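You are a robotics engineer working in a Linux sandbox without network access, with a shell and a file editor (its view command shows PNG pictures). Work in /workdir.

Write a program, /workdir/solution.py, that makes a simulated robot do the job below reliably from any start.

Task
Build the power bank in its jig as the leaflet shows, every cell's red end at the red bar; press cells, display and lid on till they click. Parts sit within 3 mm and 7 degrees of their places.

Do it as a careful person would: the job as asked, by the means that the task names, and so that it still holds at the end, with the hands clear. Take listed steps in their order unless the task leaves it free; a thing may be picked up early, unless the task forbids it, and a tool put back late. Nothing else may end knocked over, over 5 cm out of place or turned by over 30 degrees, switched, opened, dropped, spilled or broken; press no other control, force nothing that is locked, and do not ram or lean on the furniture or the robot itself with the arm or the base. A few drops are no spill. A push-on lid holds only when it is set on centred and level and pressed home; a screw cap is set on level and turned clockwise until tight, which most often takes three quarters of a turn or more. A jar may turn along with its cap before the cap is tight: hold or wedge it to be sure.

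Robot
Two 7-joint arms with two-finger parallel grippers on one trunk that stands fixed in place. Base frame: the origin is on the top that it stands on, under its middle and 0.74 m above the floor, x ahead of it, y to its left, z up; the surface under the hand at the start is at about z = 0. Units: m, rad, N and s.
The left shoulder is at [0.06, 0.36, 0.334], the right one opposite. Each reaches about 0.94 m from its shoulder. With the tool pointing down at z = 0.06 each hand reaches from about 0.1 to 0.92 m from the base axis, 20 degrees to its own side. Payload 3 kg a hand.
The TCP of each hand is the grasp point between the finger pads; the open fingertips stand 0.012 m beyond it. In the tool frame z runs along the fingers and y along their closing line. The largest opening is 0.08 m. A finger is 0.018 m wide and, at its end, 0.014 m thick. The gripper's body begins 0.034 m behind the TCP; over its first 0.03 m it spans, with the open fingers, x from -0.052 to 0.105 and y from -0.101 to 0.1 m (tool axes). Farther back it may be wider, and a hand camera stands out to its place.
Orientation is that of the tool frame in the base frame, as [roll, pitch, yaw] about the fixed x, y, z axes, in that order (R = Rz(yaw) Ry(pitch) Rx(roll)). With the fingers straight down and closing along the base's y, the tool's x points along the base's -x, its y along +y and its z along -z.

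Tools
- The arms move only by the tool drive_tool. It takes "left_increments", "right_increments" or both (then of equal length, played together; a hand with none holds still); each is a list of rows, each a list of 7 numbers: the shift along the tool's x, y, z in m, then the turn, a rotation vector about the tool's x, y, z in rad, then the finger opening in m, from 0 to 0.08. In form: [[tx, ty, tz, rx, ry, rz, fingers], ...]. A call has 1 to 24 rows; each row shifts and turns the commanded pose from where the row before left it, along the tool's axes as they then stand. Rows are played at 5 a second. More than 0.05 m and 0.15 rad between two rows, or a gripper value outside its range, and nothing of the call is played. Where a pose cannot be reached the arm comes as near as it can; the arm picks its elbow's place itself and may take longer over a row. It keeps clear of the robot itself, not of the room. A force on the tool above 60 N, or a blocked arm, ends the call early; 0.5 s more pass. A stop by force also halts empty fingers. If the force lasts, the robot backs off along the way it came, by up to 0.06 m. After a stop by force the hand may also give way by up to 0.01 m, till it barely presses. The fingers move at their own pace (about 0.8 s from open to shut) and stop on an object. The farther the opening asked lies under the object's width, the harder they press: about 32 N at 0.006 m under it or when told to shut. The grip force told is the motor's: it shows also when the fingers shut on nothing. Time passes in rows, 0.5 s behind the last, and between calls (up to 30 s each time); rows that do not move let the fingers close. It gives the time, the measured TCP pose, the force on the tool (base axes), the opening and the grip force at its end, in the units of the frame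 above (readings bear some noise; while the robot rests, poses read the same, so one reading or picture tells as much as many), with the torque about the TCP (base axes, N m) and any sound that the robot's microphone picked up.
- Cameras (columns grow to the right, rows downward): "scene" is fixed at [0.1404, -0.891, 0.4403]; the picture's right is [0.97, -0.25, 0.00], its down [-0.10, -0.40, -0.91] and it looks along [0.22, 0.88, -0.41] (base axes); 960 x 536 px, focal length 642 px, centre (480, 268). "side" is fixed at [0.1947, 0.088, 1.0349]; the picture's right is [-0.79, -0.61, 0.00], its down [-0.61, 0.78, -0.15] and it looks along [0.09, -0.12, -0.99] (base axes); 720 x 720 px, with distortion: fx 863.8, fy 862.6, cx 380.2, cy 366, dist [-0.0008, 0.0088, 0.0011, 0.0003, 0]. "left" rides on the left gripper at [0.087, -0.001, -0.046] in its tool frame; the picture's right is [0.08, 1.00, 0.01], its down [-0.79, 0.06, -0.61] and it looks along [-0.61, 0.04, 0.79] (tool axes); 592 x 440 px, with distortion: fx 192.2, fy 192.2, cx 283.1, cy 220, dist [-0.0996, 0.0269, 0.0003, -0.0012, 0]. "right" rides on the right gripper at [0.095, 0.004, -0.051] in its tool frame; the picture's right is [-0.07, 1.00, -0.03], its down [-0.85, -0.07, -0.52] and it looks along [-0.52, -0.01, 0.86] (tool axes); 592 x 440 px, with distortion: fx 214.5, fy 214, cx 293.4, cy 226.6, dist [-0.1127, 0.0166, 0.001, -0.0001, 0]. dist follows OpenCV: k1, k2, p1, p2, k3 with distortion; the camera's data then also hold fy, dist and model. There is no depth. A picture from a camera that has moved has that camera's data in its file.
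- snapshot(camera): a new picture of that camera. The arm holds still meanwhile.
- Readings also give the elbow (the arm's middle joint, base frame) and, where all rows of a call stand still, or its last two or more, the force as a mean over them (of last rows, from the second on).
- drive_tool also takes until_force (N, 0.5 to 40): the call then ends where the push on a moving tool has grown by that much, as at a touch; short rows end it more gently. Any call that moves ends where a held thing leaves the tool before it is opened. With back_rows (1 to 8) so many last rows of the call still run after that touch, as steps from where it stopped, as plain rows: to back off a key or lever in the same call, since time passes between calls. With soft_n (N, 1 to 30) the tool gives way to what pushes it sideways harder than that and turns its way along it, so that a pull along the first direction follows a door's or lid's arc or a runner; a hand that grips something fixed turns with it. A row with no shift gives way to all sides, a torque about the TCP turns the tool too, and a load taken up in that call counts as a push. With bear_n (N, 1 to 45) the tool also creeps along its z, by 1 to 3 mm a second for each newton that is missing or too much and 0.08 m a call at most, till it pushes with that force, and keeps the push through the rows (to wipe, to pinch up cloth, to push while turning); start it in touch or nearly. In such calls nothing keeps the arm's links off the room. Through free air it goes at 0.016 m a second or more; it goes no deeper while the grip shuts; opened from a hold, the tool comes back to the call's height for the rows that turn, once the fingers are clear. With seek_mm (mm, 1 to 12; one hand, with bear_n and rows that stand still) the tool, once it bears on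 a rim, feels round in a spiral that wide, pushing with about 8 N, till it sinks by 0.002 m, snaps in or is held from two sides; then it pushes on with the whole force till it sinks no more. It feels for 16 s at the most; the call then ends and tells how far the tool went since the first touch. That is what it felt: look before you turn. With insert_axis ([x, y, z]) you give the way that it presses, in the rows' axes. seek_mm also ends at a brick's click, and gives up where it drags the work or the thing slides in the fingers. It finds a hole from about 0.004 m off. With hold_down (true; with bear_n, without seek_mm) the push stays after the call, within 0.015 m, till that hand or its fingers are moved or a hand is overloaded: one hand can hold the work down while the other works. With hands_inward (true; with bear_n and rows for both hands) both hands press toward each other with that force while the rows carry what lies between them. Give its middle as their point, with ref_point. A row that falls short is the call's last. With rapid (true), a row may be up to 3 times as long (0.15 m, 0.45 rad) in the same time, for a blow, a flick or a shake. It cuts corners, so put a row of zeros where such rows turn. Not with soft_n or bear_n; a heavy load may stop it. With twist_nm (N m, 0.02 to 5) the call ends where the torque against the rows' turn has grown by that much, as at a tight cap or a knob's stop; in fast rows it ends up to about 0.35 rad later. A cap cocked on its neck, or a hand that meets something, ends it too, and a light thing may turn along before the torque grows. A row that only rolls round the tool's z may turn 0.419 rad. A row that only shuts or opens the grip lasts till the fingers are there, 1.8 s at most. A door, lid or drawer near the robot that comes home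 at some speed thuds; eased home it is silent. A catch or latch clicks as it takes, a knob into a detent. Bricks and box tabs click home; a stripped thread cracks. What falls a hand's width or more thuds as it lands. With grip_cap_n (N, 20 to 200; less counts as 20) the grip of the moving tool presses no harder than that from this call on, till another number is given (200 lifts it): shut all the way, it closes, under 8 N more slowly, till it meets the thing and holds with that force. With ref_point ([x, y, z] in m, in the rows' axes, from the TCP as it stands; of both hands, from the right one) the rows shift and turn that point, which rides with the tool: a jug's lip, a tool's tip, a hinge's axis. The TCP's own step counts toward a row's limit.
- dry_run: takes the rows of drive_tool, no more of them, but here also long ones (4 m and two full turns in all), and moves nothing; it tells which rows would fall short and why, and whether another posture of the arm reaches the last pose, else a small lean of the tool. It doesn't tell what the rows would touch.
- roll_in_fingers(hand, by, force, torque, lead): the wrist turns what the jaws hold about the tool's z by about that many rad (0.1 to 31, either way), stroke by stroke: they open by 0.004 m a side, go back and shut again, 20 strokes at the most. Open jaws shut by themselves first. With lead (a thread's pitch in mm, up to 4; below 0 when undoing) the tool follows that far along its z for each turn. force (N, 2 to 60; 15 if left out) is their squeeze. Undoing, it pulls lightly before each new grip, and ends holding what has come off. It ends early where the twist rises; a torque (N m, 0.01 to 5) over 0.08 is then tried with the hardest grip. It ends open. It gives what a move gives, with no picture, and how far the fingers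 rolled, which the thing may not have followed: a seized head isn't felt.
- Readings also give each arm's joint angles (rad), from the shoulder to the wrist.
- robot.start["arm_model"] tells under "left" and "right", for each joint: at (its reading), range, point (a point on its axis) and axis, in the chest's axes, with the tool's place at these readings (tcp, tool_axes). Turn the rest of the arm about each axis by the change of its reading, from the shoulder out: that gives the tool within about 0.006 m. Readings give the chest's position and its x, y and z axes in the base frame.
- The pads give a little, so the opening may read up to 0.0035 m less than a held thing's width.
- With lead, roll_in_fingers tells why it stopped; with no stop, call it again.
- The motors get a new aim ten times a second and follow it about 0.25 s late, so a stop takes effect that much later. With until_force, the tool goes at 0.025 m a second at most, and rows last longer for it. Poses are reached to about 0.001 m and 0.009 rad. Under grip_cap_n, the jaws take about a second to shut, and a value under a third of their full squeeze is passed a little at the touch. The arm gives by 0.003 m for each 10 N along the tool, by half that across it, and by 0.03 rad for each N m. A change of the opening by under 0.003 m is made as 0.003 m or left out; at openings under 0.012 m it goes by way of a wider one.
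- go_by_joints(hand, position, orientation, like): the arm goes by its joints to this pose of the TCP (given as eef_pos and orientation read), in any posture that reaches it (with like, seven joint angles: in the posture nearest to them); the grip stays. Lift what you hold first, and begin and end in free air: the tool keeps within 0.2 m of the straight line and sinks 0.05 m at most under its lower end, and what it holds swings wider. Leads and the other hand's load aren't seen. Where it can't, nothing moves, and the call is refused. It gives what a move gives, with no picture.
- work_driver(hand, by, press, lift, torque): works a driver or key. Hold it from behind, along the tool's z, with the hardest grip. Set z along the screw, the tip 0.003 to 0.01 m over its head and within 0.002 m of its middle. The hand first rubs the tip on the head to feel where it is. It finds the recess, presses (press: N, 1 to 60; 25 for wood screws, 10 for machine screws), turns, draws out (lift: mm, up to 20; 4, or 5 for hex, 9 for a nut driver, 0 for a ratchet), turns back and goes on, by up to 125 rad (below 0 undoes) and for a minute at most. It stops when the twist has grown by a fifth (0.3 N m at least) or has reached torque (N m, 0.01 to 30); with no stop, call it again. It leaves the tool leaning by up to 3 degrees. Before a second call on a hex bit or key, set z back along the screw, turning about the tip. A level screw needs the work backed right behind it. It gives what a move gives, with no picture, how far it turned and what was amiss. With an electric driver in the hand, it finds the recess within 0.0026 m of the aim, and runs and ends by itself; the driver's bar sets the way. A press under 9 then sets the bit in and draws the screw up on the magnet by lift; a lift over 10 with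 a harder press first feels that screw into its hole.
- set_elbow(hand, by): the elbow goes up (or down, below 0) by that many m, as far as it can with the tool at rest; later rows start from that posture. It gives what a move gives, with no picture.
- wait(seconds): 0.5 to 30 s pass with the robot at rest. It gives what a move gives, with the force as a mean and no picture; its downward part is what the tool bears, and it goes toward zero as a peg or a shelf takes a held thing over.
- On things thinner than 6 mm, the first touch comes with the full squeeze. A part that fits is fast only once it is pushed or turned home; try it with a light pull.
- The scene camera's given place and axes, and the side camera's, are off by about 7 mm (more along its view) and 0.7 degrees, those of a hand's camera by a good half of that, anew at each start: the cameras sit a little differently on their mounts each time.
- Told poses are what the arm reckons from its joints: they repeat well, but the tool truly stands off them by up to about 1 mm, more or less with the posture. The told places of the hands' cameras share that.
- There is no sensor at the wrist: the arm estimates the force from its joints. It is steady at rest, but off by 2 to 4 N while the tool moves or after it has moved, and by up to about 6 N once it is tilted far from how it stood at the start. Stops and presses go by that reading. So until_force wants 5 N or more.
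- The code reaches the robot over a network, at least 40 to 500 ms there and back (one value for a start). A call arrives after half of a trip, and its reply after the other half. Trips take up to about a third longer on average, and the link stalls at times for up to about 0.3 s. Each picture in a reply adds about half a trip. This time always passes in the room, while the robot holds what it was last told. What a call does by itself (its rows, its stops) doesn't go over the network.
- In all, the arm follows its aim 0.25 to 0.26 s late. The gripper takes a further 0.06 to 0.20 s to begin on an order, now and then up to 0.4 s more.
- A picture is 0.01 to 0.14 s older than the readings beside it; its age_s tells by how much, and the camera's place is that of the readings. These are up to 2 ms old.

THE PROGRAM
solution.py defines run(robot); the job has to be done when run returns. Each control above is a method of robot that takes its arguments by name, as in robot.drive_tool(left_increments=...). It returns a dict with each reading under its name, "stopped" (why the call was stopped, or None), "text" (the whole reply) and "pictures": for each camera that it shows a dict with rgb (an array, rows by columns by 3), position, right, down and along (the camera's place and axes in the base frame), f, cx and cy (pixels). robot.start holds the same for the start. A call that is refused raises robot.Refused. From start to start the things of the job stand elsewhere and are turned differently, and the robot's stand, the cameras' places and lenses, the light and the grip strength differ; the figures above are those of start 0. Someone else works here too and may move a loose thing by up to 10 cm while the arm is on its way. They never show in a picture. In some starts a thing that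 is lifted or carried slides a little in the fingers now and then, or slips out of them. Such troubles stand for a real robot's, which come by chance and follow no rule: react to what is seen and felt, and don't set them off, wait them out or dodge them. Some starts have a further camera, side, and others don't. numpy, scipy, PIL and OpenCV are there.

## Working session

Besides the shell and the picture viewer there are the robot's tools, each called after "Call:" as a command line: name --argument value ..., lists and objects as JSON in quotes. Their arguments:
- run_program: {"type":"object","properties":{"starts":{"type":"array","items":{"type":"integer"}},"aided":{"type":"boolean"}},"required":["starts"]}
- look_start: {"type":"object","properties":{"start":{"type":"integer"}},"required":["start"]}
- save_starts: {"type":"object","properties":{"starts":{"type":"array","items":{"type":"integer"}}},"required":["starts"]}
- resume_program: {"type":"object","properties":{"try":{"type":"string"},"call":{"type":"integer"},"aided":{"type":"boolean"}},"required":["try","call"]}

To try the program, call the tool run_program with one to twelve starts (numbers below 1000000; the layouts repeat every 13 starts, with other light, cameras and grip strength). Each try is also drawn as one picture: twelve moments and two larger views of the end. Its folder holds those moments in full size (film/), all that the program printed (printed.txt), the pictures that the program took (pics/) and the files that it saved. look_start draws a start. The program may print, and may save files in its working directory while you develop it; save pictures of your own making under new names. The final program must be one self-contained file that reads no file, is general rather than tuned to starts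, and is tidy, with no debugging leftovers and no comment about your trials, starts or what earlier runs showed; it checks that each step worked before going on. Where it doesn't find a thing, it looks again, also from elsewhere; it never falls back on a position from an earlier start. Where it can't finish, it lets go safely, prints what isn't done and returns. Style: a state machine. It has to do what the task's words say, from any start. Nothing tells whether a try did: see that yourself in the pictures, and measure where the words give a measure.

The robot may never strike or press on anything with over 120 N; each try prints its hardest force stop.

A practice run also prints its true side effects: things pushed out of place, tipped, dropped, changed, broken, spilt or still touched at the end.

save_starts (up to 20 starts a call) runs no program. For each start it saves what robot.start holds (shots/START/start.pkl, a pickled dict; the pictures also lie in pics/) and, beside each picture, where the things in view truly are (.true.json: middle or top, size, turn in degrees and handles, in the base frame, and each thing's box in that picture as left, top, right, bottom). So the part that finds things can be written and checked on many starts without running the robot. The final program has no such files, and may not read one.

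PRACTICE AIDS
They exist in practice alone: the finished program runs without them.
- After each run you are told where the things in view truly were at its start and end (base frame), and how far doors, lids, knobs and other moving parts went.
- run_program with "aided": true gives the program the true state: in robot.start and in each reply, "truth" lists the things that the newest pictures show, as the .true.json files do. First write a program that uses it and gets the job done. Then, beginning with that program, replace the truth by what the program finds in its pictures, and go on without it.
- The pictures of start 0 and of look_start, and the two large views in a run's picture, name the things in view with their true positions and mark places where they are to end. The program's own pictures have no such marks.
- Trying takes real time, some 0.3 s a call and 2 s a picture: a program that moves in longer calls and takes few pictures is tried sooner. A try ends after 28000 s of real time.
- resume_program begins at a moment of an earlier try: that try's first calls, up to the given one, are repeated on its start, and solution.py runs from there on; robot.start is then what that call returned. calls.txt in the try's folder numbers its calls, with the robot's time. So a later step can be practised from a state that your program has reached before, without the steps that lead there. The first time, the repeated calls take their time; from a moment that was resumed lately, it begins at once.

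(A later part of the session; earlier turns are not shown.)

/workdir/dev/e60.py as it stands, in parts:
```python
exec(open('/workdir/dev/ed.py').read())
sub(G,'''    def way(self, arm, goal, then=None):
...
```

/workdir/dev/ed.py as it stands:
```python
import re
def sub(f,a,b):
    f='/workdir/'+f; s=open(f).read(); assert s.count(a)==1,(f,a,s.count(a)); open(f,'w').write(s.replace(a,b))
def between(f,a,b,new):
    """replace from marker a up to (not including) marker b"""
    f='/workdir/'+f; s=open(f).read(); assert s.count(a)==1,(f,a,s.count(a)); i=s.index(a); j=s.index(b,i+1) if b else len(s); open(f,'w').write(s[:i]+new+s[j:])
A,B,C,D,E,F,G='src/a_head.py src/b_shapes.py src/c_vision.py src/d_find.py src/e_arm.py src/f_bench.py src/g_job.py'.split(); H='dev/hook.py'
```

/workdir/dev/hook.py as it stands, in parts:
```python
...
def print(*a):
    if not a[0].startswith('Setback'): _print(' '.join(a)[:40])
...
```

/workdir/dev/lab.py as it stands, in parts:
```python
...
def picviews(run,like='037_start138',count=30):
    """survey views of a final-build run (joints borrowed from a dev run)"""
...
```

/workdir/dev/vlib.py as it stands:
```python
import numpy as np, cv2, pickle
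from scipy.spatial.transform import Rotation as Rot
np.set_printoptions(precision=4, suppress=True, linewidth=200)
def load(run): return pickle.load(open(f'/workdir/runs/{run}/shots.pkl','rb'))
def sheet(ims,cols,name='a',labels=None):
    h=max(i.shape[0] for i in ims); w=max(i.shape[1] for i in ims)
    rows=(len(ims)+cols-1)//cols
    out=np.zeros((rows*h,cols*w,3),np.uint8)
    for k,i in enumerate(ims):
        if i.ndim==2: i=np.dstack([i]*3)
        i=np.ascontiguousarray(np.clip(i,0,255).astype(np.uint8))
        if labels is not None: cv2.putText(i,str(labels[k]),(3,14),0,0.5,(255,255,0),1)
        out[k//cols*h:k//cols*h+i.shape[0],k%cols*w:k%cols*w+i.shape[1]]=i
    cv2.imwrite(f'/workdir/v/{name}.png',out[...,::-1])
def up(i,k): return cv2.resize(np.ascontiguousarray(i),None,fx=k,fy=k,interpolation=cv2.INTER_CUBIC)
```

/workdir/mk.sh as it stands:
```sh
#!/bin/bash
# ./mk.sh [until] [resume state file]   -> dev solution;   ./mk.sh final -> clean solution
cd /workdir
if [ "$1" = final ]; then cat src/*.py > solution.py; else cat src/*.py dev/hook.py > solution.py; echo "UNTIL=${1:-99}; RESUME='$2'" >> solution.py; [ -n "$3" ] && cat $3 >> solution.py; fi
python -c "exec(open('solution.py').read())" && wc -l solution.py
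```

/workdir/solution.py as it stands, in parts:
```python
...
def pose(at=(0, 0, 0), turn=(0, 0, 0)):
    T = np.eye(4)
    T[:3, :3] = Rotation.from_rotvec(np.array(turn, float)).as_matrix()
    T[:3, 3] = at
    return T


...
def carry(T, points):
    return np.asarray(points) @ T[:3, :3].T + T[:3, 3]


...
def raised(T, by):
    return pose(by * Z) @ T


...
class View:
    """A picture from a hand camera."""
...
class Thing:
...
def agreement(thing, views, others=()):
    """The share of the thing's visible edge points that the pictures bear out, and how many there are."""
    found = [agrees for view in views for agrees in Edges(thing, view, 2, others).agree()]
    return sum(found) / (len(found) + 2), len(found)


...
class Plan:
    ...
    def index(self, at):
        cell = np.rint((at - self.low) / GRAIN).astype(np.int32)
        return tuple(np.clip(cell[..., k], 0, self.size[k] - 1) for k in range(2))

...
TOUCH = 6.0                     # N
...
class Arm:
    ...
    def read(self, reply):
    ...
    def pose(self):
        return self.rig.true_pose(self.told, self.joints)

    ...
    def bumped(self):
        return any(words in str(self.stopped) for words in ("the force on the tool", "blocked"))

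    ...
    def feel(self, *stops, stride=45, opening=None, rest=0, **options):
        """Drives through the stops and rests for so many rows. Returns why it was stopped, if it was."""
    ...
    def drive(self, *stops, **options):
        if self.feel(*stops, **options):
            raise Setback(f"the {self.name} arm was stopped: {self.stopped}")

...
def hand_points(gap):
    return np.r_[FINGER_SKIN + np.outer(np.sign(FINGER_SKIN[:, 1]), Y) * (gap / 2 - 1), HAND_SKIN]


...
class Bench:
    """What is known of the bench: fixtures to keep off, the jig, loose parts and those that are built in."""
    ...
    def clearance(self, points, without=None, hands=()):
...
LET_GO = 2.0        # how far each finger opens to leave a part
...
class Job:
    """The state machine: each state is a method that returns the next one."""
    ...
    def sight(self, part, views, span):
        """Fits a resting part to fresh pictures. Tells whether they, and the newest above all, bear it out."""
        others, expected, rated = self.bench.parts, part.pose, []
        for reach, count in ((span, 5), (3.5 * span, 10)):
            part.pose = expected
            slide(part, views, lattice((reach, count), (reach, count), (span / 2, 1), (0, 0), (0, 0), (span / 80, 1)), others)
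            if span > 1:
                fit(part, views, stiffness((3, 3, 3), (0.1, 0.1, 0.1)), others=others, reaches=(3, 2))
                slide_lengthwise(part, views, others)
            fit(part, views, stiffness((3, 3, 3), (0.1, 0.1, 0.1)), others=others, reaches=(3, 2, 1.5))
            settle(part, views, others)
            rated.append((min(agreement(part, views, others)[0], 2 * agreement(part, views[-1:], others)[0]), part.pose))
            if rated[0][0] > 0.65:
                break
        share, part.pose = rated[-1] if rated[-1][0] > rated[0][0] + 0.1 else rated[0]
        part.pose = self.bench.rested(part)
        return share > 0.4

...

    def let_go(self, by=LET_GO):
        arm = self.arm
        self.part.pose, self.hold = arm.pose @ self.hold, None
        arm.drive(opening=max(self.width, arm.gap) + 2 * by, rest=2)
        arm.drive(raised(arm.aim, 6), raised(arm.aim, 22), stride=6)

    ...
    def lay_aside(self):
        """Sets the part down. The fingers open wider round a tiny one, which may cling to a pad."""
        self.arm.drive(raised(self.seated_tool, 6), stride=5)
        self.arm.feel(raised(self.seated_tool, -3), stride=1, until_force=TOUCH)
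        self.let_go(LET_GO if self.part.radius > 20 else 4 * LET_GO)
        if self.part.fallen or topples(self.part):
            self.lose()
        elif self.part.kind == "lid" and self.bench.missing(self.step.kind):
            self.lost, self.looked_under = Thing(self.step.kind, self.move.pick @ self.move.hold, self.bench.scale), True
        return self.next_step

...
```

View /workdir/v/a.png

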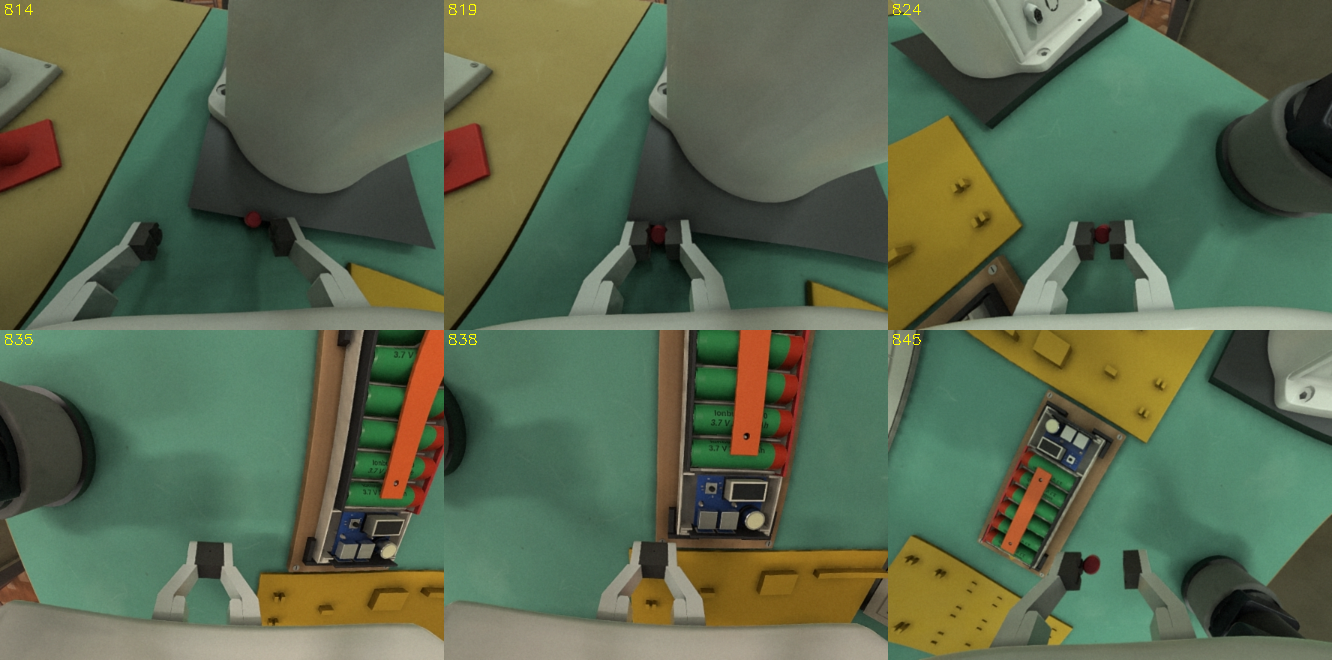

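```bash
cd /workdir/dev && python - <<'EOF'
import cv2,glob,numpy as np
from vlib import sheet
N=[810,814,819,824,845,875,905,908,911,915,920,927]
def g(n):
    o=cv2.imread(glob.glob(f'/workdir/runs/041_start175/pics/{n}_*.png')[0])[250:370,170:410,::-1]
    return cv2.resize((255*(o/255)**.6).astype(np.uint8),None,fx=1.8,fy=1.8,interpolation=cv2.INTER_CUBIC)
sheet([g(n) for n in N],3,labels=list(map(str,N)))
EOF
grep -l . ../runs/*/log.txt | while read f; do k=$(echo $f | sed 's/.*start\([0-9]*\).*/\1/'); [ $((k%13)) = 6 ] && echo $f $(grep -c "lay_aside" $f) $(grep -c '!!' $f); done
```

```text
../runs/015_start6/log.txt 0 0
../runs/016_start6/log.txt 0 0
../runs/017_start19/log.txt 1 12
../runs/018_start32/log.txt 0 12
../runs/019_start45/log.txt 3 25
../runs/020_start58/log.txt 6 62
../runs/022_start71/log.txt 4 13
../runs/023_start84/log.txt 2 14
../runs/023_start97/log.txt 2 6
../runs/025_start110/log.txt 2 1
../runs/032_start123/log.txt 2 0
../runs/037_start136/log.txt 1 0
```

View /workdir/v/a.png

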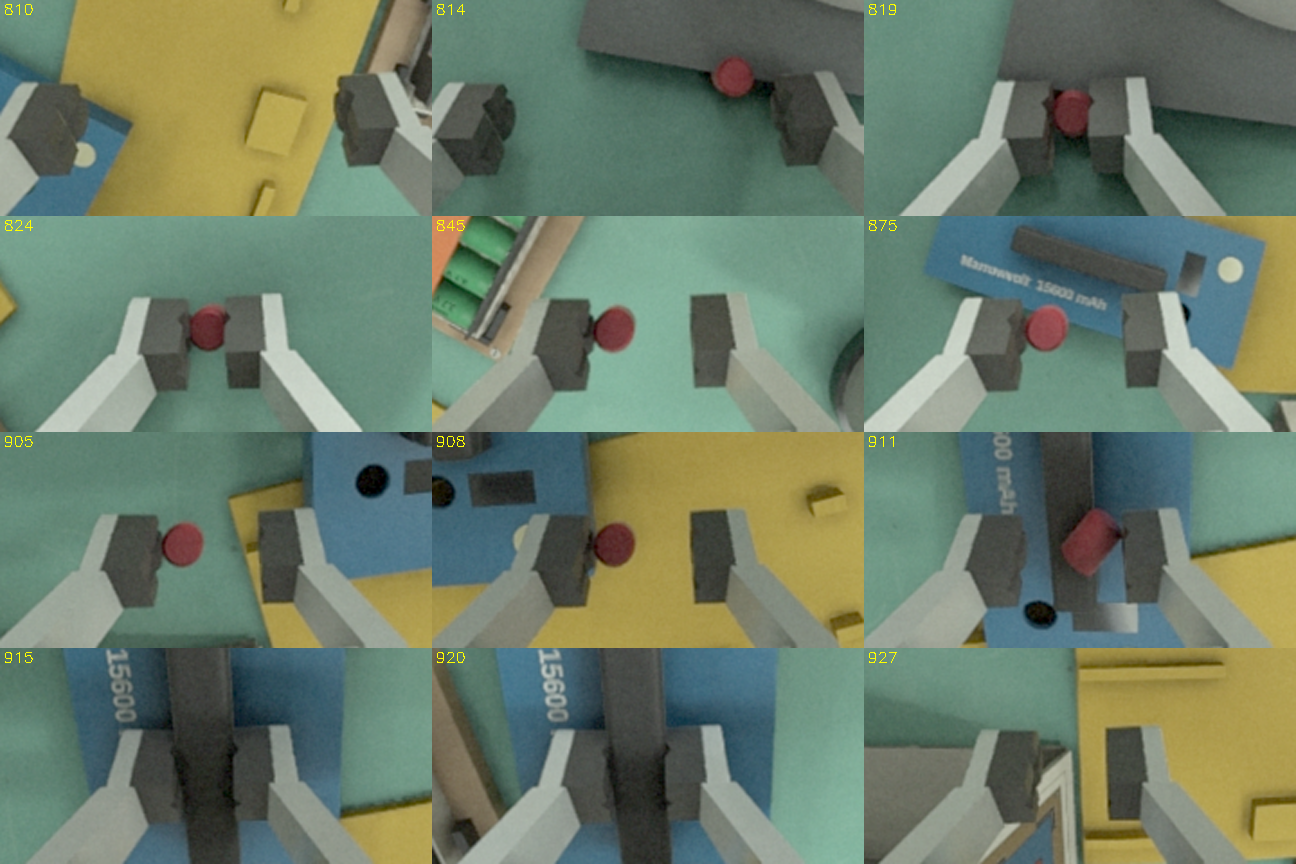

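```bash
cd /workdir && python - <<'EOF'
import glob
F=sorted(int(f.split('/')[-1].split('_')[0]) for f in glob.glob('runs/041_start175/pics/*.png')); F=[f for f in F if f]
L=open('runs/041_start175/calls.txt').read().split('\n'); S=[i for i,l in enumerate(L) if 'snapshot' in l]
print(len(F),len(S)); i=S[F.index(824)]; print('\n'.join(L[i-4:i+10]))
EOF
cat > dev/x_cling.py <<'EOF'
import numpy as np
from scipy.spatial.transform import Rotation
def run(robot):
    r=robot.start; R=Rotation.from_euler('xyz',r['right_orientation']).as_matrix()
    print(r['right_eef_pos'],r['right_finger_gap'],R[:,2].round(2))
    def mv(d,n,gap,**k):
        r=robot.drive_tool(right_increments=[[*(np.array(d)/n/1000@R).round(4).tolist(),0,0,0,gap/1000]]*n,**k)
        print(d,gap,r['right_eef_pos'],r['right_wrist_force'],r['right_finger_gap'],bool(r['stopped']))
    snap=lambda: robot.snapshot(camera='right')
    TACTIC(mv,snap)
EOF
cat dev/x_cling.py > solution.py; cat >> solution.py <<'EOF'
def TACTIC(mv,snap):
    snap()
    for g in (20,34,20,40):
        mv((0,0,0),1,g); snap()
    mv((0,0,22),4,40); snap()
EOF
```

```text
229 229
767 994.5 s drive_tool
768 994.5 s dry_run
769 1021.1 s drive_tool
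770 1022.8 s drive_tool
771 1022.9 s snapshot
772 1024.2 s drive_tool
773 1026.4 s drive_tool
774 1027.8 s drive_tool
775 1029.2 s drive_tool
776 1030.5 s dry_run
777 1035.1 s drive_tool
778 1035.2 s dry_run
779 1035.4 s dry_run
780 1039.7 s drive_tool
```

Call:
resume_program --try "041_start175" --call 774

```text
start 175: the program ran to its end; ended at 1034 s after 11 calls; force stops 0; side effects: pb button is still touched; picture: runs/042_start175/film.png
truly, at the start (base frame, m): power bank shell middle [0.446, -0.065, 0.002], turned -98.0 degrees; red contact bar middle [0.462, 0.194, 0.003], turned -102.0 degrees; black contact bar middle [0.421, 0.203, 0.003], turned -102.0 degrees; power bank board middle [0.354, -0.207, 0.007], turned -97.0 degrees; port plate middle [0.217, -0.204, 0.005], turned -7.0 degrees; cell strap middle [0.273, -0.245, 0.003], turned -97.0 degrees; lamp reflector middle [0.31, -0.155, 0.004], turned 81.0 degrees; power button middle [0.158, -0.399, -0.003], turned -121.0 degrees; round cell middle [0.315, 0.28, 0.004], turned -10.0 degrees; round cell middle [0.349, 0.218, 0.004], turned -102.0 degrees; round cell middle [0.393, 0.047, 0.0], turned -28.0 degrees; round cell middle [0.287, 0.324, 0.003], turned 20.0 degrees; round cell middle [0.172, 0.245, 0.002], turned 84.0 degrees; round cell middle [0.192, 0.121, 0.0], turned 126.0 degrees; charge display middle [0.13, -0.055, -0.005], turned 85.0 degrees; power bank lid middle [0.375, -0.397, 0.011], turned 71.0 degrees
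truly, at the end (base frame, m): power bank shell middle [0.299, -0.036, 0.011], turned -97.0 degrees; red contact bar middle [0.338, -0.016, 0.01], turned -97.0 degrees; black contact bar middle [0.267, -0.006, 0.01], turned -97.0 degrees; power bank board middle [0.292, -0.105, 0.013], turned -97.0 degrees; port plate middle [0.288, -0.13, 0.011], turned -97.0 degrees; cell strap middle [0.303, -0.01, 0.021], turned -97.0 degrees; lamp reflector middle [0.308, -0.118, 0.015], turned 76.0 degrees; power button middle [0.164, -0.103, 0.019], turned -90.0 degrees; round cell middle [0.301, -0.022, 0.01], turned 83.0 degrees; round cell middle [0.307, 0.024, 0.01], turned -97.0 degrees; round cell middle [0.31, 0.047, 0.01], turned -97.0 degrees; round cell middle [0.296, -0.068, 0.01], turned -97.0 degrees; round cell middle [0.298, -0.045, 0.01], turned -97.0 degrees; round cell middle [0.304, 0.001, 0.01], turned 83.0 degrees; charge display middle [0.301, -0.094, 0.015], turned 84.0 degrees; power bank lid middle [0.375, -0.397, 0.011], turned 71.0 degrees
[0.1571, -0.0895, 0.0109] 0.027 [-0.57 -0.49 -0.66]
(0, 0, 0) 20 [0.1572, -0.0895, 0.011] [-0.8, -1.2, 2.3] 0.0203 False
(0, 0, 0) 34 [0.1572, -0.0895, 0.0111] [-0.5, -0.8, 2.0] 0.0343 False
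(0, 0, 0) 20 [0.1572, -0.0895, 0.0111] [-0.4, -1.0, 1.8] 0.0203 False
(0, 0, 0) 40 [0.1572, -0.0895, 0.0111] [-0.5, -0.7, 1.9] 0.0403 False
(0, 0, 22) 40 [0.1568, -0.0895, 0.0323] [-0.1, 0.6, 0.7] 0.0403 False
```

```bash
cd /workdir && cp dev/final_040.py solution.py; cat > dev/t107.py <<'EOF'
import cv2,glob,sys,numpy as np
from vlib import sheet
d=sorted(glob.glob('/workdir/runs/*'))[-1]; F=sorted(glob.glob(d+'/pics/*_right.png'),key=lambda f:int(f.split('/')[-1].split('_')[0]))[-int(sys.argv[1]):]
def g(f):
    o=cv2.imread(f)[240:360,170:410,::-1]
    return cv2.resize((255*(o/255)**.6).astype(np.uint8),None,fx=1.6,fy=1.6,interpolation=cv2.INTER_CUBIC)
sheet([g(f) for f in F],3,labels=[f.split('/')[-1] for f in F]); print(d)
EOF
cd dev; python t107.py 6
```

```text
/workdir/runs/042_start175
```

View /workdir/v/a.png

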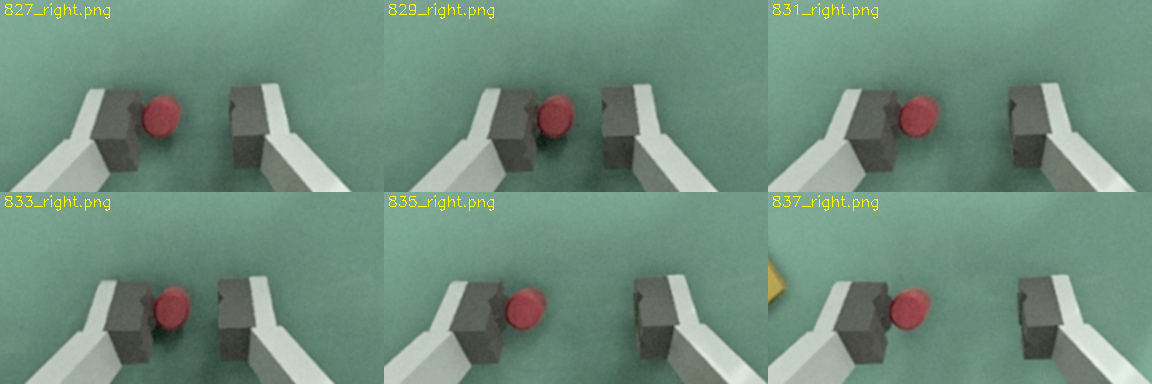

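```bash
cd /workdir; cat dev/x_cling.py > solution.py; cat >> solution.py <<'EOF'
def TACTIC(mv,snap):
    snap()
    for _ in range(4):
        mv((0,0,-2),1,27,until_force=6); snap()
    mv((0,0,28),5,27); snap()
EOF
```

```text
(no output)
```

Call:
resume_program --try "041_start175" --call 774

```text
start 175: the program ran to its end; ended at 1033 s after 11 calls; force stops 0; side effects: the hand isn't clear of pb button; picture: runs/043_start175/film.png
truly, at the start (base frame, m): power bank shell middle [0.446, -0.065, 0.002], turned -98.0 degrees; red contact bar middle [0.462, 0.194, 0.003], turned -102.0 degrees; black contact bar middle [0.421, 0.203, 0.003], turned -102.0 degrees; power bank board middle [0.354, -0.207, 0.007], turned -97.0 degrees; port plate middle [0.217, -0.204, 0.005], turned -7.0 degrees; cell strap middle [0.273, -0.245, 0.003], turned -97.0 degrees; lamp reflector middle [0.31, -0.155, 0.004], turned 81.0 degrees; power button middle [0.158, -0.399, -0.003], turned -121.0 degrees; round cell middle [0.315, 0.28, 0.004], turned -10.0 degrees; round cell middle [0.349, 0.218, 0.004], turned -102.0 degrees; round cell middle [0.393, 0.047, 0.0], turned -28.0 degrees; round cell middle [0.287, 0.324, 0.003], turned 20.0 degrees; round cell middle [0.172, 0.245, 0.002], turned 84.0 degrees; round cell middle [0.192, 0.121, 0.0], turned 126.0 degrees; charge display middle [0.13, -0.055, -0.005], turned 85.0 degrees; power bank lid middle [0.375, -0.397, 0.011], turned 71.0 degrees
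truly, at the end (base frame, m): power bank shell middle [0.299, -0.036, 0.011], turned -97.0 degrees; red contact bar middle [0.338, -0.016, 0.01], turned -97.0 degrees; black contact bar middle [0.267, -0.006, 0.01], turned -97.0 degrees; power bank board middle [0.292, -0.105, 0.013], turned -97.0 degrees; port plate middle [0.288, -0.13, 0.011], turned -97.0 degrees; cell strap middle [0.303, -0.01, 0.021], turned -97.0 degrees; lamp reflector middle [0.308, -0.118, 0.015], turned 76.0 degrees; power button middle [0.16, -0.098, -0.003], turned -88.0 degrees; round cell middle [0.301, -0.022, 0.01], turned 83.0 degrees; round cell middle [0.307, 0.024, 0.01], turned -97.0 degrees; round cell middle [0.31, 0.047, 0.01], turned -97.0 degrees; round cell middle [0.296, -0.068, 0.01], turned -97.0 degrees; round cell middle [0.298, -0.045, 0.01], turned -97.0 degrees; round cell middle [0.304, 0.001, 0.01], turned 83.0 degrees; charge display middle [0.301, -0.094, 0.015], turned 84.0 degrees; power bank lid middle [0.375, -0.397, 0.011], turned 71.0 degrees
[0.1571, -0.0895, 0.0109] 0.027 [-0.57 -0.49 -0.66]
(0, 0, -2) 27 [0.1574, -0.0895, 0.0108] [-0.5, -0.8, 2.7] 0.0273 True
(0, 0, -2) 27 [0.1575, -0.0895, 0.0104] [-1.2, -1.4, 1.8] 0.0273 True
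(0, 0, -2) 27 [0.1575, -0.0894, 0.0088] [-0.9, -0.9, 2.1] 0.0273 False
(0, 0, -2) 27 [0.1575, -0.0894, 0.0065] [-1.1, 0.0, 1.7] 0.0273 False
(0, 0, 28) 27 [0.1571, -0.0897, 0.0345] [-0.4, 0.5, 0.3] 0.0273 False
```

```bash
cd /workdir && cp dev/final_040.py solution.py; cd dev; python t107.py 6
```

```text
/workdir/runs/043_start175
```

View /workdir/v/a.png

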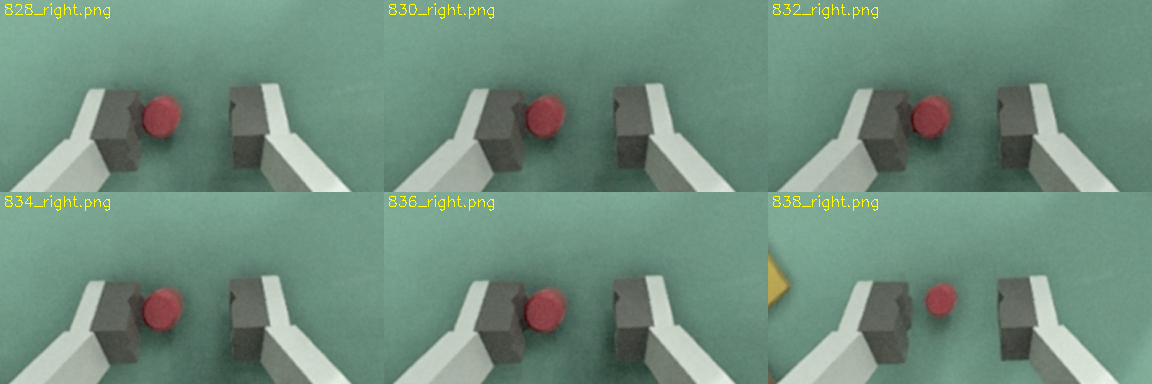

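```bash
cd /workdir; cat dev/x_cling.py > solution.py; cat >> solution.py <<'EOF'
def TACTIC(mv,snap):
    mv((0,0,-5),5,27,until_force=18); snap()
    mv((0,0,6),1,27); snap()
    mv((0,0,16),3,27); snap()
EOF
```

```text
(no output)
```

Call:
resume_program --try "041_start175" --call 774

```text
start 175: the program ran to its end; ended at 1032 s after 6 calls; force stops 0; side effects: the hand isn't clear of pb button; picture: runs/044_start175/film.png
truly, at the start (base frame, m): power bank shell middle [0.446, -0.065, 0.002], turned -98.0 degrees; red contact bar middle [0.462, 0.194, 0.003], turned -102.0 degrees; black contact bar middle [0.421, 0.203, 0.003], turned -102.0 degrees; power bank board middle [0.354, -0.207, 0.007], turned -97.0 degrees; port plate middle [0.217, -0.204, 0.005], turned -7.0 degrees; cell strap middle [0.273, -0.245, 0.003], turned -97.0 degrees; lamp reflector middle [0.31, -0.155, 0.004], turned 81.0 degrees; power button middle [0.158, -0.399, -0.003], turned -121.0 degrees; round cell middle [0.315, 0.28, 0.004], turned -10.0 degrees; round cell middle [0.349, 0.218, 0.004], turned -102.0 degrees; round cell middle [0.393, 0.047, 0.0], turned -28.0 degrees; round cell middle [0.287, 0.324, 0.003], turned 20.0 degrees; round cell middle [0.172, 0.245, 0.002], turned 84.0 degrees; round cell middle [0.192, 0.121, 0.0], turned 126.0 degrees; charge display middle [0.13, -0.055, -0.005], turned 85.0 degrees; power bank lid middle [0.375, -0.397, 0.011], turned 71.0 degrees
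truly, at the end (base frame, m): power bank shell middle [0.299, -0.036, 0.011], turned -97.0 degrees; red contact bar middle [0.338, -0.016, 0.01], turned -97.0 degrees; black contact bar middle [0.267, -0.006, 0.01], turned -97.0 degrees; power bank board middle [0.292, -0.105, 0.013], turned -97.0 degrees; port plate middle [0.288, -0.13, 0.011], turned -97.0 degrees; cell strap middle [0.303, -0.01, 0.021], turned -97.0 degrees; lamp reflector middle [0.308, -0.118, 0.015], turned 76.0 degrees; power button middle [0.16, -0.098, -0.003], turned -88.0 degrees; round cell middle [0.301, -0.022, 0.01], turned 83.0 degrees; round cell middle [0.307, 0.024, 0.01], turned -97.0 degrees; round cell middle [0.31, 0.047, 0.01], turned -97.0 degrees; round cell middle [0.296, -0.068, 0.01], turned -97.0 degrees; round cell middle [0.298, -0.045, 0.01], turned -97.0 degrees; round cell middle [0.304, 0.001, 0.01], turned 83.0 degrees; charge display middle [0.301, -0.094, 0.015], turned 84.0 degrees; power bank lid middle [0.375, -0.397, 0.011], turned 71.0 degrees
[0.1571, -0.0895, 0.0109] 0.027 [-0.57 -0.49 -0.66]
(0, 0, -5) 27 [0.1571, -0.0896, 0.0103] [-0.6, -1.2, 1.1] 0.0273 True
(0, 0, 6) 27 [0.1573, -0.0895, 0.0165] [-0.3, -0.6, 0.5] 0.0273 False
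(0, 0, 16) 27 [0.1567, -0.0888, 0.0324] [-0.7, 0.2, 1.5] 0.0273 False
```

```bash
cd /workdir && cp dev/final_040.py solution.py; cd dev; python t107.py 3; grep -n "def picviews" -A22 lab.py | cut -c1-240; grep -n "^def edges_in_view" -A22 ../src/c_vision.py
```

```text
/workdir/runs/044_start175
107:def picviews(run,like='037_start138',count=30):
108-    """survey views of a final-build run (joints borrowed from a dev run)"""
109-    import json
110-    d=glob.glob(f'/workdir/runs/{like}*')[0]; R=pickle.load(open(d+'/rigs.pkl','rb')); rigs={h:Rig(*R[h]) for h in R}; S=[]
111-    with open(d+'/views.pkl','rb') as f:
112-        for _ in range(42): S.append(pickle.load(f))
113-    fs=sorted(glob.glob(glob.glob(f'/workdir/runs/{run}*')[0]+'/pics/*_[lr]*.json'),key=lambda f:int(f.split('/')[-1].split('_')[0]))[2:]
114-    V=[]
115-    for k,f in enumerate(fs[:count]):
116-        p=json.load(open(f)); p['rgb']=cv2.imread(f[:-4]+'png')[...,::-1].copy(); h=f.split('_')[-1][:-5]; s=S[k] if k<42 and S[k]['hand']==h else next(s for s in S if s['hand']==h)
117-        rigs[h].camera=s['rig'][1]; v=View(p,rigs[h],s['q'],80); v.raw=p['rgb']; v.n=int(f.split('/')[-1].split('_')[0]); V.append(v)
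118-    for r in rigs.values(): balance_colours(r,V[:30])
119-    calibrate_by_landmarks(V[:30],list(rigs.values()))
120-    return V,rigs
185:def edges_in_view(thing, view, others):
186-    """The thing's edge points that nothing hides, their colours, their pixels and the way out across each."""
187-    point, tangent, out, colour = thing.shape.seen_from(thing.local(view.eye))
188-    placed = thing.place(point)
189-    pixel, shows = view.project(placed)
190-    across = unit(view.project(thing.place(point + 0.1 * tangent))[0] - pixel)[:, ::-1] * (1, -1)
191-    across *= np.where(dot(across, view.project(thing.place(point + 0.1 * out))[0] - pixel) < 0, -1, 1)[:, None]
192-    if shows.any():
193-        shows &= ~view.behind_gripper(placed) & ~thing.hides(placed, view.eye, -0.35)
194-        for other in thing.besides(others):
195-            if np.linalg.norm(other.middle - thing.middle) < other.radius + thing.radius + 60:
196-                shows &= ~other.hides(placed, view.eye, 0.3)
197-    return point[shows], colour[shows], pixel[shows], across[shows]
198-
199-
200-class Edges:
201-    """A thing's edge points as a picture shows them, each looked for within reach px of where it should be."""
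202-
203-    def __init__(self, thing, view, reach, others=()):
204-        self.thing, self.view = thing, view
205-        self.point, self.colour, pixel, across = edges_in_view(thing, view, others)
206-        self.count, self.contrast, self.plane = len(pixel), np.zeros(0), np.zeros((0, 3))
207-        if self.count:
```

View /workdir/v/a.png

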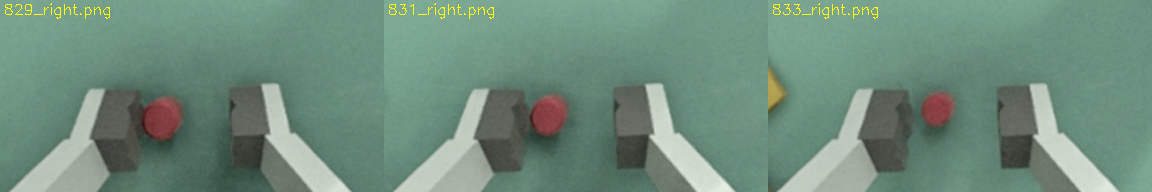

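```bash
cd /workdir && grep -H "!!.*near the robot's body" runs/*/log.txt | cut -c1-130; python - <<'EOF'
import glob
F=sorted(int(f.split('/')[-1].split('_')[0]) for f in glob.glob('runs/041_start175/pics/*.png')); F=[f for f in F if f]
L=open('runs/041_start175/calls.txt').read().split('\n'); S=[i for i,l in enumerate(L) if 'snapshot' in l]
print('; '.join(l.replace(' s ',' ').replace('_tool','').replace('_run','') for l in L[S[F.index(726)]:S[F.index(819)]+1]))
EOF
grep -A12 "== step 14" runs/037_start136/log.txt runs/032_start123/log.txt -h | cut -c1-200 | head -50
```

```text
runs/019_start39/log.txt:  !! approach [400] the right arm was stopped: stopped in row 7 (right hand): the arm was blocked (arm ne
runs/019_start43/log.txt:  !! search [977] the right arm was stopped: stopped in row 3 (right hand): the arm was blocked (arm near
runs/023_start80/log.txt:  !! approach [705] the left arm was stopped: stopped in row 10 (left hand): the arm was blocked (arm nea
runs/031_start118/log.txt:  !! approach [1255] the right arm was stopped: stopped in row 5 (right hand): the arm was blocked (arm 
679 799.1 snapshot; 680 811.0 dry; 681 811.1 dry; 682 814.1 drive; 683 814.2 snapshot; 684 814.4 dry; 685 816.1 drive; 686 816.2 snapshot; 687 816.4 dry; 688 821.9 drive; 689 823.3 drive; 690 823.4 dry; 691 825.0 drive; 692 826.6 drive; 693 827.7 go_by_joints; 694 828.8 go_by_joints; 695 830.5 drive; 696 832.2 drive; 697 833.3 go_by_joints; 698 834.3 go_by_joints; 699 835.3 go_by_joints; 700 836.5 go_by_joints; 701 837.6 go_by_joints; 702 838.6 go_by_joints; 703 839.9 go_by_joints; 704 840.9 go_by_joints; 705 842.0 go_by_joints; 706 843.0 go_by_joints; 707 844.1 go_by_joints; 708 844.2 dry; 709 855.8 drive; 710 855.9 snapshot; 711 856.0 dry; 712 870.6 drive; 713 870.7 snapshot; 714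 870.9 dry; 715 872.1 drive; 716 872.2 snapshot; 717 872.3 dry; 718 873.5 drive; 719 873.6 snapshot; 720 878.8 dry; 721 885.6 drive; 722 885.7 snapshot; 723 885.9 dry; 724 890.7 drive; 725 890.8 snapshot; 726 890.9 dry; 727 893.1 drive; 728 893.2 snapshot; 729 893.3 dry; 730 896.5 drive; 731 896.5 snapshot; 732 924.2 dry; 733 924.4 dry; 734 924.7 dry; 735 925.0 dry; 736 934.5 dry; 737 934.6 dry; 738 934.8 dry; 739 934.9 dry; 740 935.1 dry; 741 935.2 dry; 742 935.4 dry; 743 935.5 dry; 744 941.0 dry; 745 941.3 dry; 746 941.6 dry; 747 941.9 dry; 748 943.8 dry; 749 944.1 dry; 750 944.4 dry; 751 944.6 dry; 752 949.6 dry; 753 949.7 dry; 754 967.3 drive; 755 967.4 snapshot; 756 967.5 dry; 757 969.9 drive; 758 970.0 snapshot; 759 970.2 dry; 760 986.7 drive; 761 986.7 snapshot; 762 988.3 drive; 763 989.7 drive; 764 991.1 drive; 765 992.9 drive; 766 993.0 snapshot
== step 14 button call 661 t 1082 cpu 58 mb 268
  make_room -> approach
    sight [665, 668] [-0.26  0.29 -0.35 -0.    0.   -2.83] [0.66 0.64] foot -0.00
    sight [665, 668, 671] [-0.22 -0.76  0.    0.    0.    0.37] [0.56 0.44 0.44] foot -0.00
    home 1 [-0.02  0.76  0.11  1.79  3.82  1.63]
  approach right grip 11 at 0 cost 37.7 drop 0.8 [ 167. -427.   12.] [-0.15  0.84  0.17] [-0.84  0.14  1.4 ]
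    [673] feel [0.42 0.47 0.18] z 12.65 F [ 0.7 -1.   0.7] gap 73.90
  grasp gap-width -1.38 hold [ 14.81  -0.   -18.46  -0.   -48.59  -0.  ]
  bring hold change [-0.1   0.02 -0.    0.    0.    0.01]
    [682] feel [1.22 0.53 2.35] z 12.76 F [-0.4 -0.1  1.2] gap 10.00
  lay_aside -> next_step
== step 14 button call 684 t 1148 cpu 74 mb 268
    sight [690, 693] [-0.31 -0.11  0.63  0.11 -0.14 -0.1 ] [0.76 0.76] foot -0.00
    sight [690, 693, 696] [ 0.15  0.05 -0.    0.    0.   -0.12] [0.8  0.76 0.94] foot -0.00
    home 2 [ 0.03  0.18  0.07 -2.98 -2.11 -2.3 ]
  approach left grip 11 at 0 cost 0.2 drop 0.0 [203.   4.  10.] [-0.   -0.   -2.96] [-0.   -0.   -1.69]
    [699] feel [-0.07 -0.22  0.39] z 10.40 F [ 0.3 -1.2  1. ] gap 17.00
  grasp gap-width -1.78 hold [ -0.07   0.   -20.08   0.    -0.13  -0.  ]
  bring hold change [ 0.19 -0.07  0.   -0.   -0.    0.  ]
    home 3 [-0.15 -0.02 -0.13 -1.34 -0.87  0.01]
    [709] feel [ 0.45  0.18 -0.21] z 32.44 F [0.9 0.  3.6] gap 9.70
    base [714, 717] [-0.    0.61  0.2 ] 0.83 [0.01 0.75 0.28] 0.74
    verdict True [ 0.16 -0.32] felt True share 0.78
== step 15 lid call 717 t 1204 cpu 76 mb 268
--
== step 14 button call 729 t 1087 cpu 84 mb 271
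  make_room -> approach
    sight [733, 736] [-0.71 -0.4  -0.11 -0.    0.    0.05] [0.58 0.48] foot -0.00
    sight [733, 736, 739] [ 0.09  0.22 -0.    0.   -0.   -0.78] [0.6  0.54 0.4 ] foot -0.00
    home 1 [-0.33 -0.04  0.09 -3.4  -5.91  3.15]
  approach right grip 11 at 0 cost 29.9 drop 0.0 [ 167. -427.   11.] [-0.17  0.83  0.2 ] [-0.84  0.12  1.43]
    [741] feel [0.11 0.17 1.05] z 11.81 F [ 0.2  2.1 -4.4] gap 73.20
  grasp gap-width -1.58 hold [ 13.48  -0.   -16.85  -0.   -48.73   0.  ]
  bring hold change [ 0.09 -0.    0.   -0.    0.   -0.01]
    [750] feel [ 0.97 -0.28  3.46] z 11.62 F [-0.6  2.1 -1.7] gap 9.80
  lay_aside -> next_step
== step 14 button call 752 t 1132 cpu 94 mb 271
    sight [756, 759] [-0.15 -0.02 -0.45  0.08  0.21 -2.87] [0.66 0.72] foot -0.00
    sight [756, 759, 762] [ 0.06 -0.01  0.   -0.   -0.   -0.69] [0.68 0.64 0.92] foot -0.00
    home 1 [ 0.47 -0.65 -0.03  0.44 -0.3  -1.43]
  approach right grip 11 at 0 cost 0.4 drop 0.0 [ 395. -140.   10.] [0.   0.   2.12] [-0.    0.    1.27]
    [764] feel [0.06 0.16 0.07] z 10.06 F [ 0.   0.6 -1.5] gap 17.80
  grasp gap-width -2.18 hold [ -0.05  -0.   -19.97  -0.     0.03  -0.  ]
  bring hold change [ 0.08  0.02  0.    0.   -0.   -0.  ]
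    home 2 [ 0.18 -0.11  0.51 -0.96  1.68  0.48]
    [773] feel [ 0.78 -0.41  0.33] z 32.85 F [-0.8  2.1 -2.8] gap 9.20
    base [778, 781] [-0.11  0.06  0.  ] 0.54 [ 0.02  0.57 -0.04] 0.76
    verdict True [ 0.54 -0.12] felt True share 0.85
== step 15 lid call 781 t 1169 cpu 96 mb 271
```

```bash
cd /workdir && cmp solution.py dev/final_040.py; cd dev; cat > t108.py <<'EOF'
exec(open('lab.py').read())
import json
V,rigs=picviews('041_start170')
def pv(n):
    f=glob.glob(f'/workdir/runs/041_start170/pics/{n}_*.json')[0]; p=json.load(open(f)); p['rgb']=cv2.imread(f[:-4]+'png')[...,::-1].copy(); h=f.split('_')[-1][:-5]
    return View(p,rigs[h],next(v for v in V if v.rig is rigs[h]).joints,22)
j=Job.__new__(Job); j.bench=Bench([]); j.bench.level=-5.5
for ns in((745,749,754),(1063,1066,1086),(1323,1326,1345),(1722,1725),(1120,1123,1126),(2075,2078,2082)):
    W=[pv(n) for n in ns]; t=Thing('reflector',pose((78,-225,-5.3)),1.04)
    a=j.sight(t,W[:2],4); print(ns,a,t.middle,[tuple(np.round(agreement(t,[v]),2).tolist()) for v in W],end=' ')
    b=j.sight(t,W,1); print(b,t.middle,[tuple(np.round(agreement(t,[v]),2).tolist()) for v in W])
EOF
timeout 500 python t108.py
```

```text
(745, 749, 754) True [  78.32 -225.36   -0.3 ] [(0.85, 44.0), (0.8, 44.0), (0.0, 0.0)] False [  78.34 -225.35   -0.3 ] [(0.87, 44.0), (0.8, 44.0), (0.0, 0.0)]
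(1063, 1066, 1086) True [  78.34 -225.36    0.39] [(0.91, 44.0), (0.74, 44.0), (0.0, 0.0)] False [  78.34 -225.36    0.42] [(0.91, 44.0), (0.72, 44.0), (0.0, 0.0)]
(1323, 1326, 1345) True [  78.36 -225.32    0.5 ] [(0.91, 44.0), (0.74, 44.0), (0.0, 0.0)] False [  78.36 -225.32    0.47] [(0.93, 44.0), (0.72, 44.0), (0.0, 0.0)]
(1722, 1725) True [  77.91 -225.94   -0.3 ] [(0.7, 44.0), (0.57, 44.0)] True [  77.95 -225.91   -0.3 ] [(0.72, 44.0), (0.59, 44.0)]
(1120, 1123, 1126) True [  77.89 -225.43   -0.3 ] [(0.72, 44.0), (0.61, 44.0), (0.41, 39.0)] True [  77.74 -225.47   -0.3 ] [(0.65, 44.0), (0.52, 44.0), (0.51, 39.0)]
(2075, 2078, 2082) True [  77.82 -225.55   -0.3 ] [(0.67, 44.0), (0.41, 44.0), (0.63, 36.0)] True [  78.14 -225.2    -0.3 ] [(0.72, 44.0), (0.63, 44.0), (0.81, 35.0)]
```

```bash
cd /workdir && [ -d dev/src_040 ] || cp -r src dev/src_040; cat > /tmp/e3.py <<'EOF'
exec(open('/workdir/dev/ed.py').read())
sub(E,'for words in ("the force on the tool", "blocked"))','for words in ("the force on the tool", "something outside"))')
sub(G,'''            rated.append((min(agreement(part, views, others)[0], 2 * agreement(part, views[-1:], others)[0]), part.pose))
''','''            newest, shown = agreement(part, views[-1:], others)
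            rated.append((min(agreement(part, views, others)[0], 2 * newest if shown > 8 else 1), part.pose))
''')
sub(G,'''Tells whether they, and the newest above all, bear it out."""''','''Tells whether they bear it out, the newest too if it can tell."""''')
sub(G,'''    def let_go(self, by=LET_GO):
        arm = self.arm
        self.part.pose, self.hold = arm.pose @ self.hold, None
        arm.drive(opening=max(self.width, arm.gap) + 2 * by, rest=2)
''','''    def let_go(self, wipe=False):
        """Opens and rises. To wipe the part off the pads, the fingers open wider and first sink past it."""
        arm = self.arm
        self.part.pose, self.hold = arm.pose @ self.hold, None
        arm.drive(opening=max(self.width, arm.gap) + (8 if wipe else 2) * LET_GO, rest=2)
        if wipe and (room := self.bench.clearance(carry(arm.pose, hand_points(arm.gap)), self.part)) > 2.5:
            arm.feel(raised(arm.aim, -min(room - 1, 5)), stride=1, until_force=3 * TOUCH)
''')
sub(G,'''"""Sets the part down. The fingers open wider round a tiny one, which may cling to a pad."""''','''"""Sets the part down. A tiny one may cling to a pad."""''')
sub(G,'self.let_go(LET_GO if self.part.radius > 20 else 4 * LET_GO)','self.let_go(wipe=self.part.radius < 20)')
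EOF
python /tmp/e3.py; grep -n "let_go(" src/*.py; ./mk.sh final && cp solution.py dev/final_045.py && diff dev/final_040.py solution.py
```

```text
src/g_job.py:299:    def let_go(self, wipe=False):
src/g_job.py:545:        self.let_go(wipe=self.part.radius < 20)
src/g_job.py:563:                self.let_go()
src/g_job.py:629:            self.let_go()
src/g_job.py:652:            self.let_go()
2473 solution.py
1274c1274
<         return any(words in str(self.stopped) for words in ("the force on the tool", "blocked"))
---
>         return any(words in str(self.stopped) for words in ("the force on the tool", "something outside"))
2019c2019
<         """Fits a resting part to fresh pictures. Tells whether they, and the newest above all, bear it out."""
---
>         """Fits a resting part to fresh pictures. Tells whether they bear it out, the newest too if it can tell."""
2029c2029,2030
<             rated.append((min(agreement(part, views, others)[0], 2 * agreement(part, views[-1:], others)[0]), part.pose))
---
>             newest, shown = agreement(part, views[-1:], others)
>             rated.append((min(agreement(part, views, others)[0], 2 * newest if shown > 8 else 1), part.pose))
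2111c2112,2113
<     def let_go(self, by=LET_GO):
---
>     def let_go(self, wipe=False):
>         """Opens and rises. To wipe the part off the pads, the fingers open wider and first sink past it."""
2114c2116,2118
<         arm.drive(opening=max(self.width, arm.gap) + 2 * by, rest=2)
---
>         arm.drive(opening=max(self.width, arm.gap) + (8 if wipe else 2) * LET_GO, rest=2)
>         if wipe and (room := self.bench.clearance(carry(arm.pose, hand_points(arm.gap)), self.part)) > 2.5:
>             arm.feel(raised(arm.aim, -min(room - 1, 5)), stride=1, until_force=3 * TOUCH)
2351c2355
<         """Sets the part down. The fingers open wider round a tiny one, which may cling to a pad."""
---
>         """Sets the part down. A tiny one may cling to a pad."""
2354c2358
<         self.let_go(LET_GO if self.part.radius > 20 else 4 * LET_GO)
---
>         self.let_go(wipe=self.part.radius < 20)
```

```bash
cd /workdir && cmp solution.py dev/final_045.py && echo same; ls runs | tail -2; free -m | head -2
```

```text
same
043_start175
044_start175
               total        used        free      shared  buff/cache   available
Mem:            3983         311        3729          13         133        3671
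```

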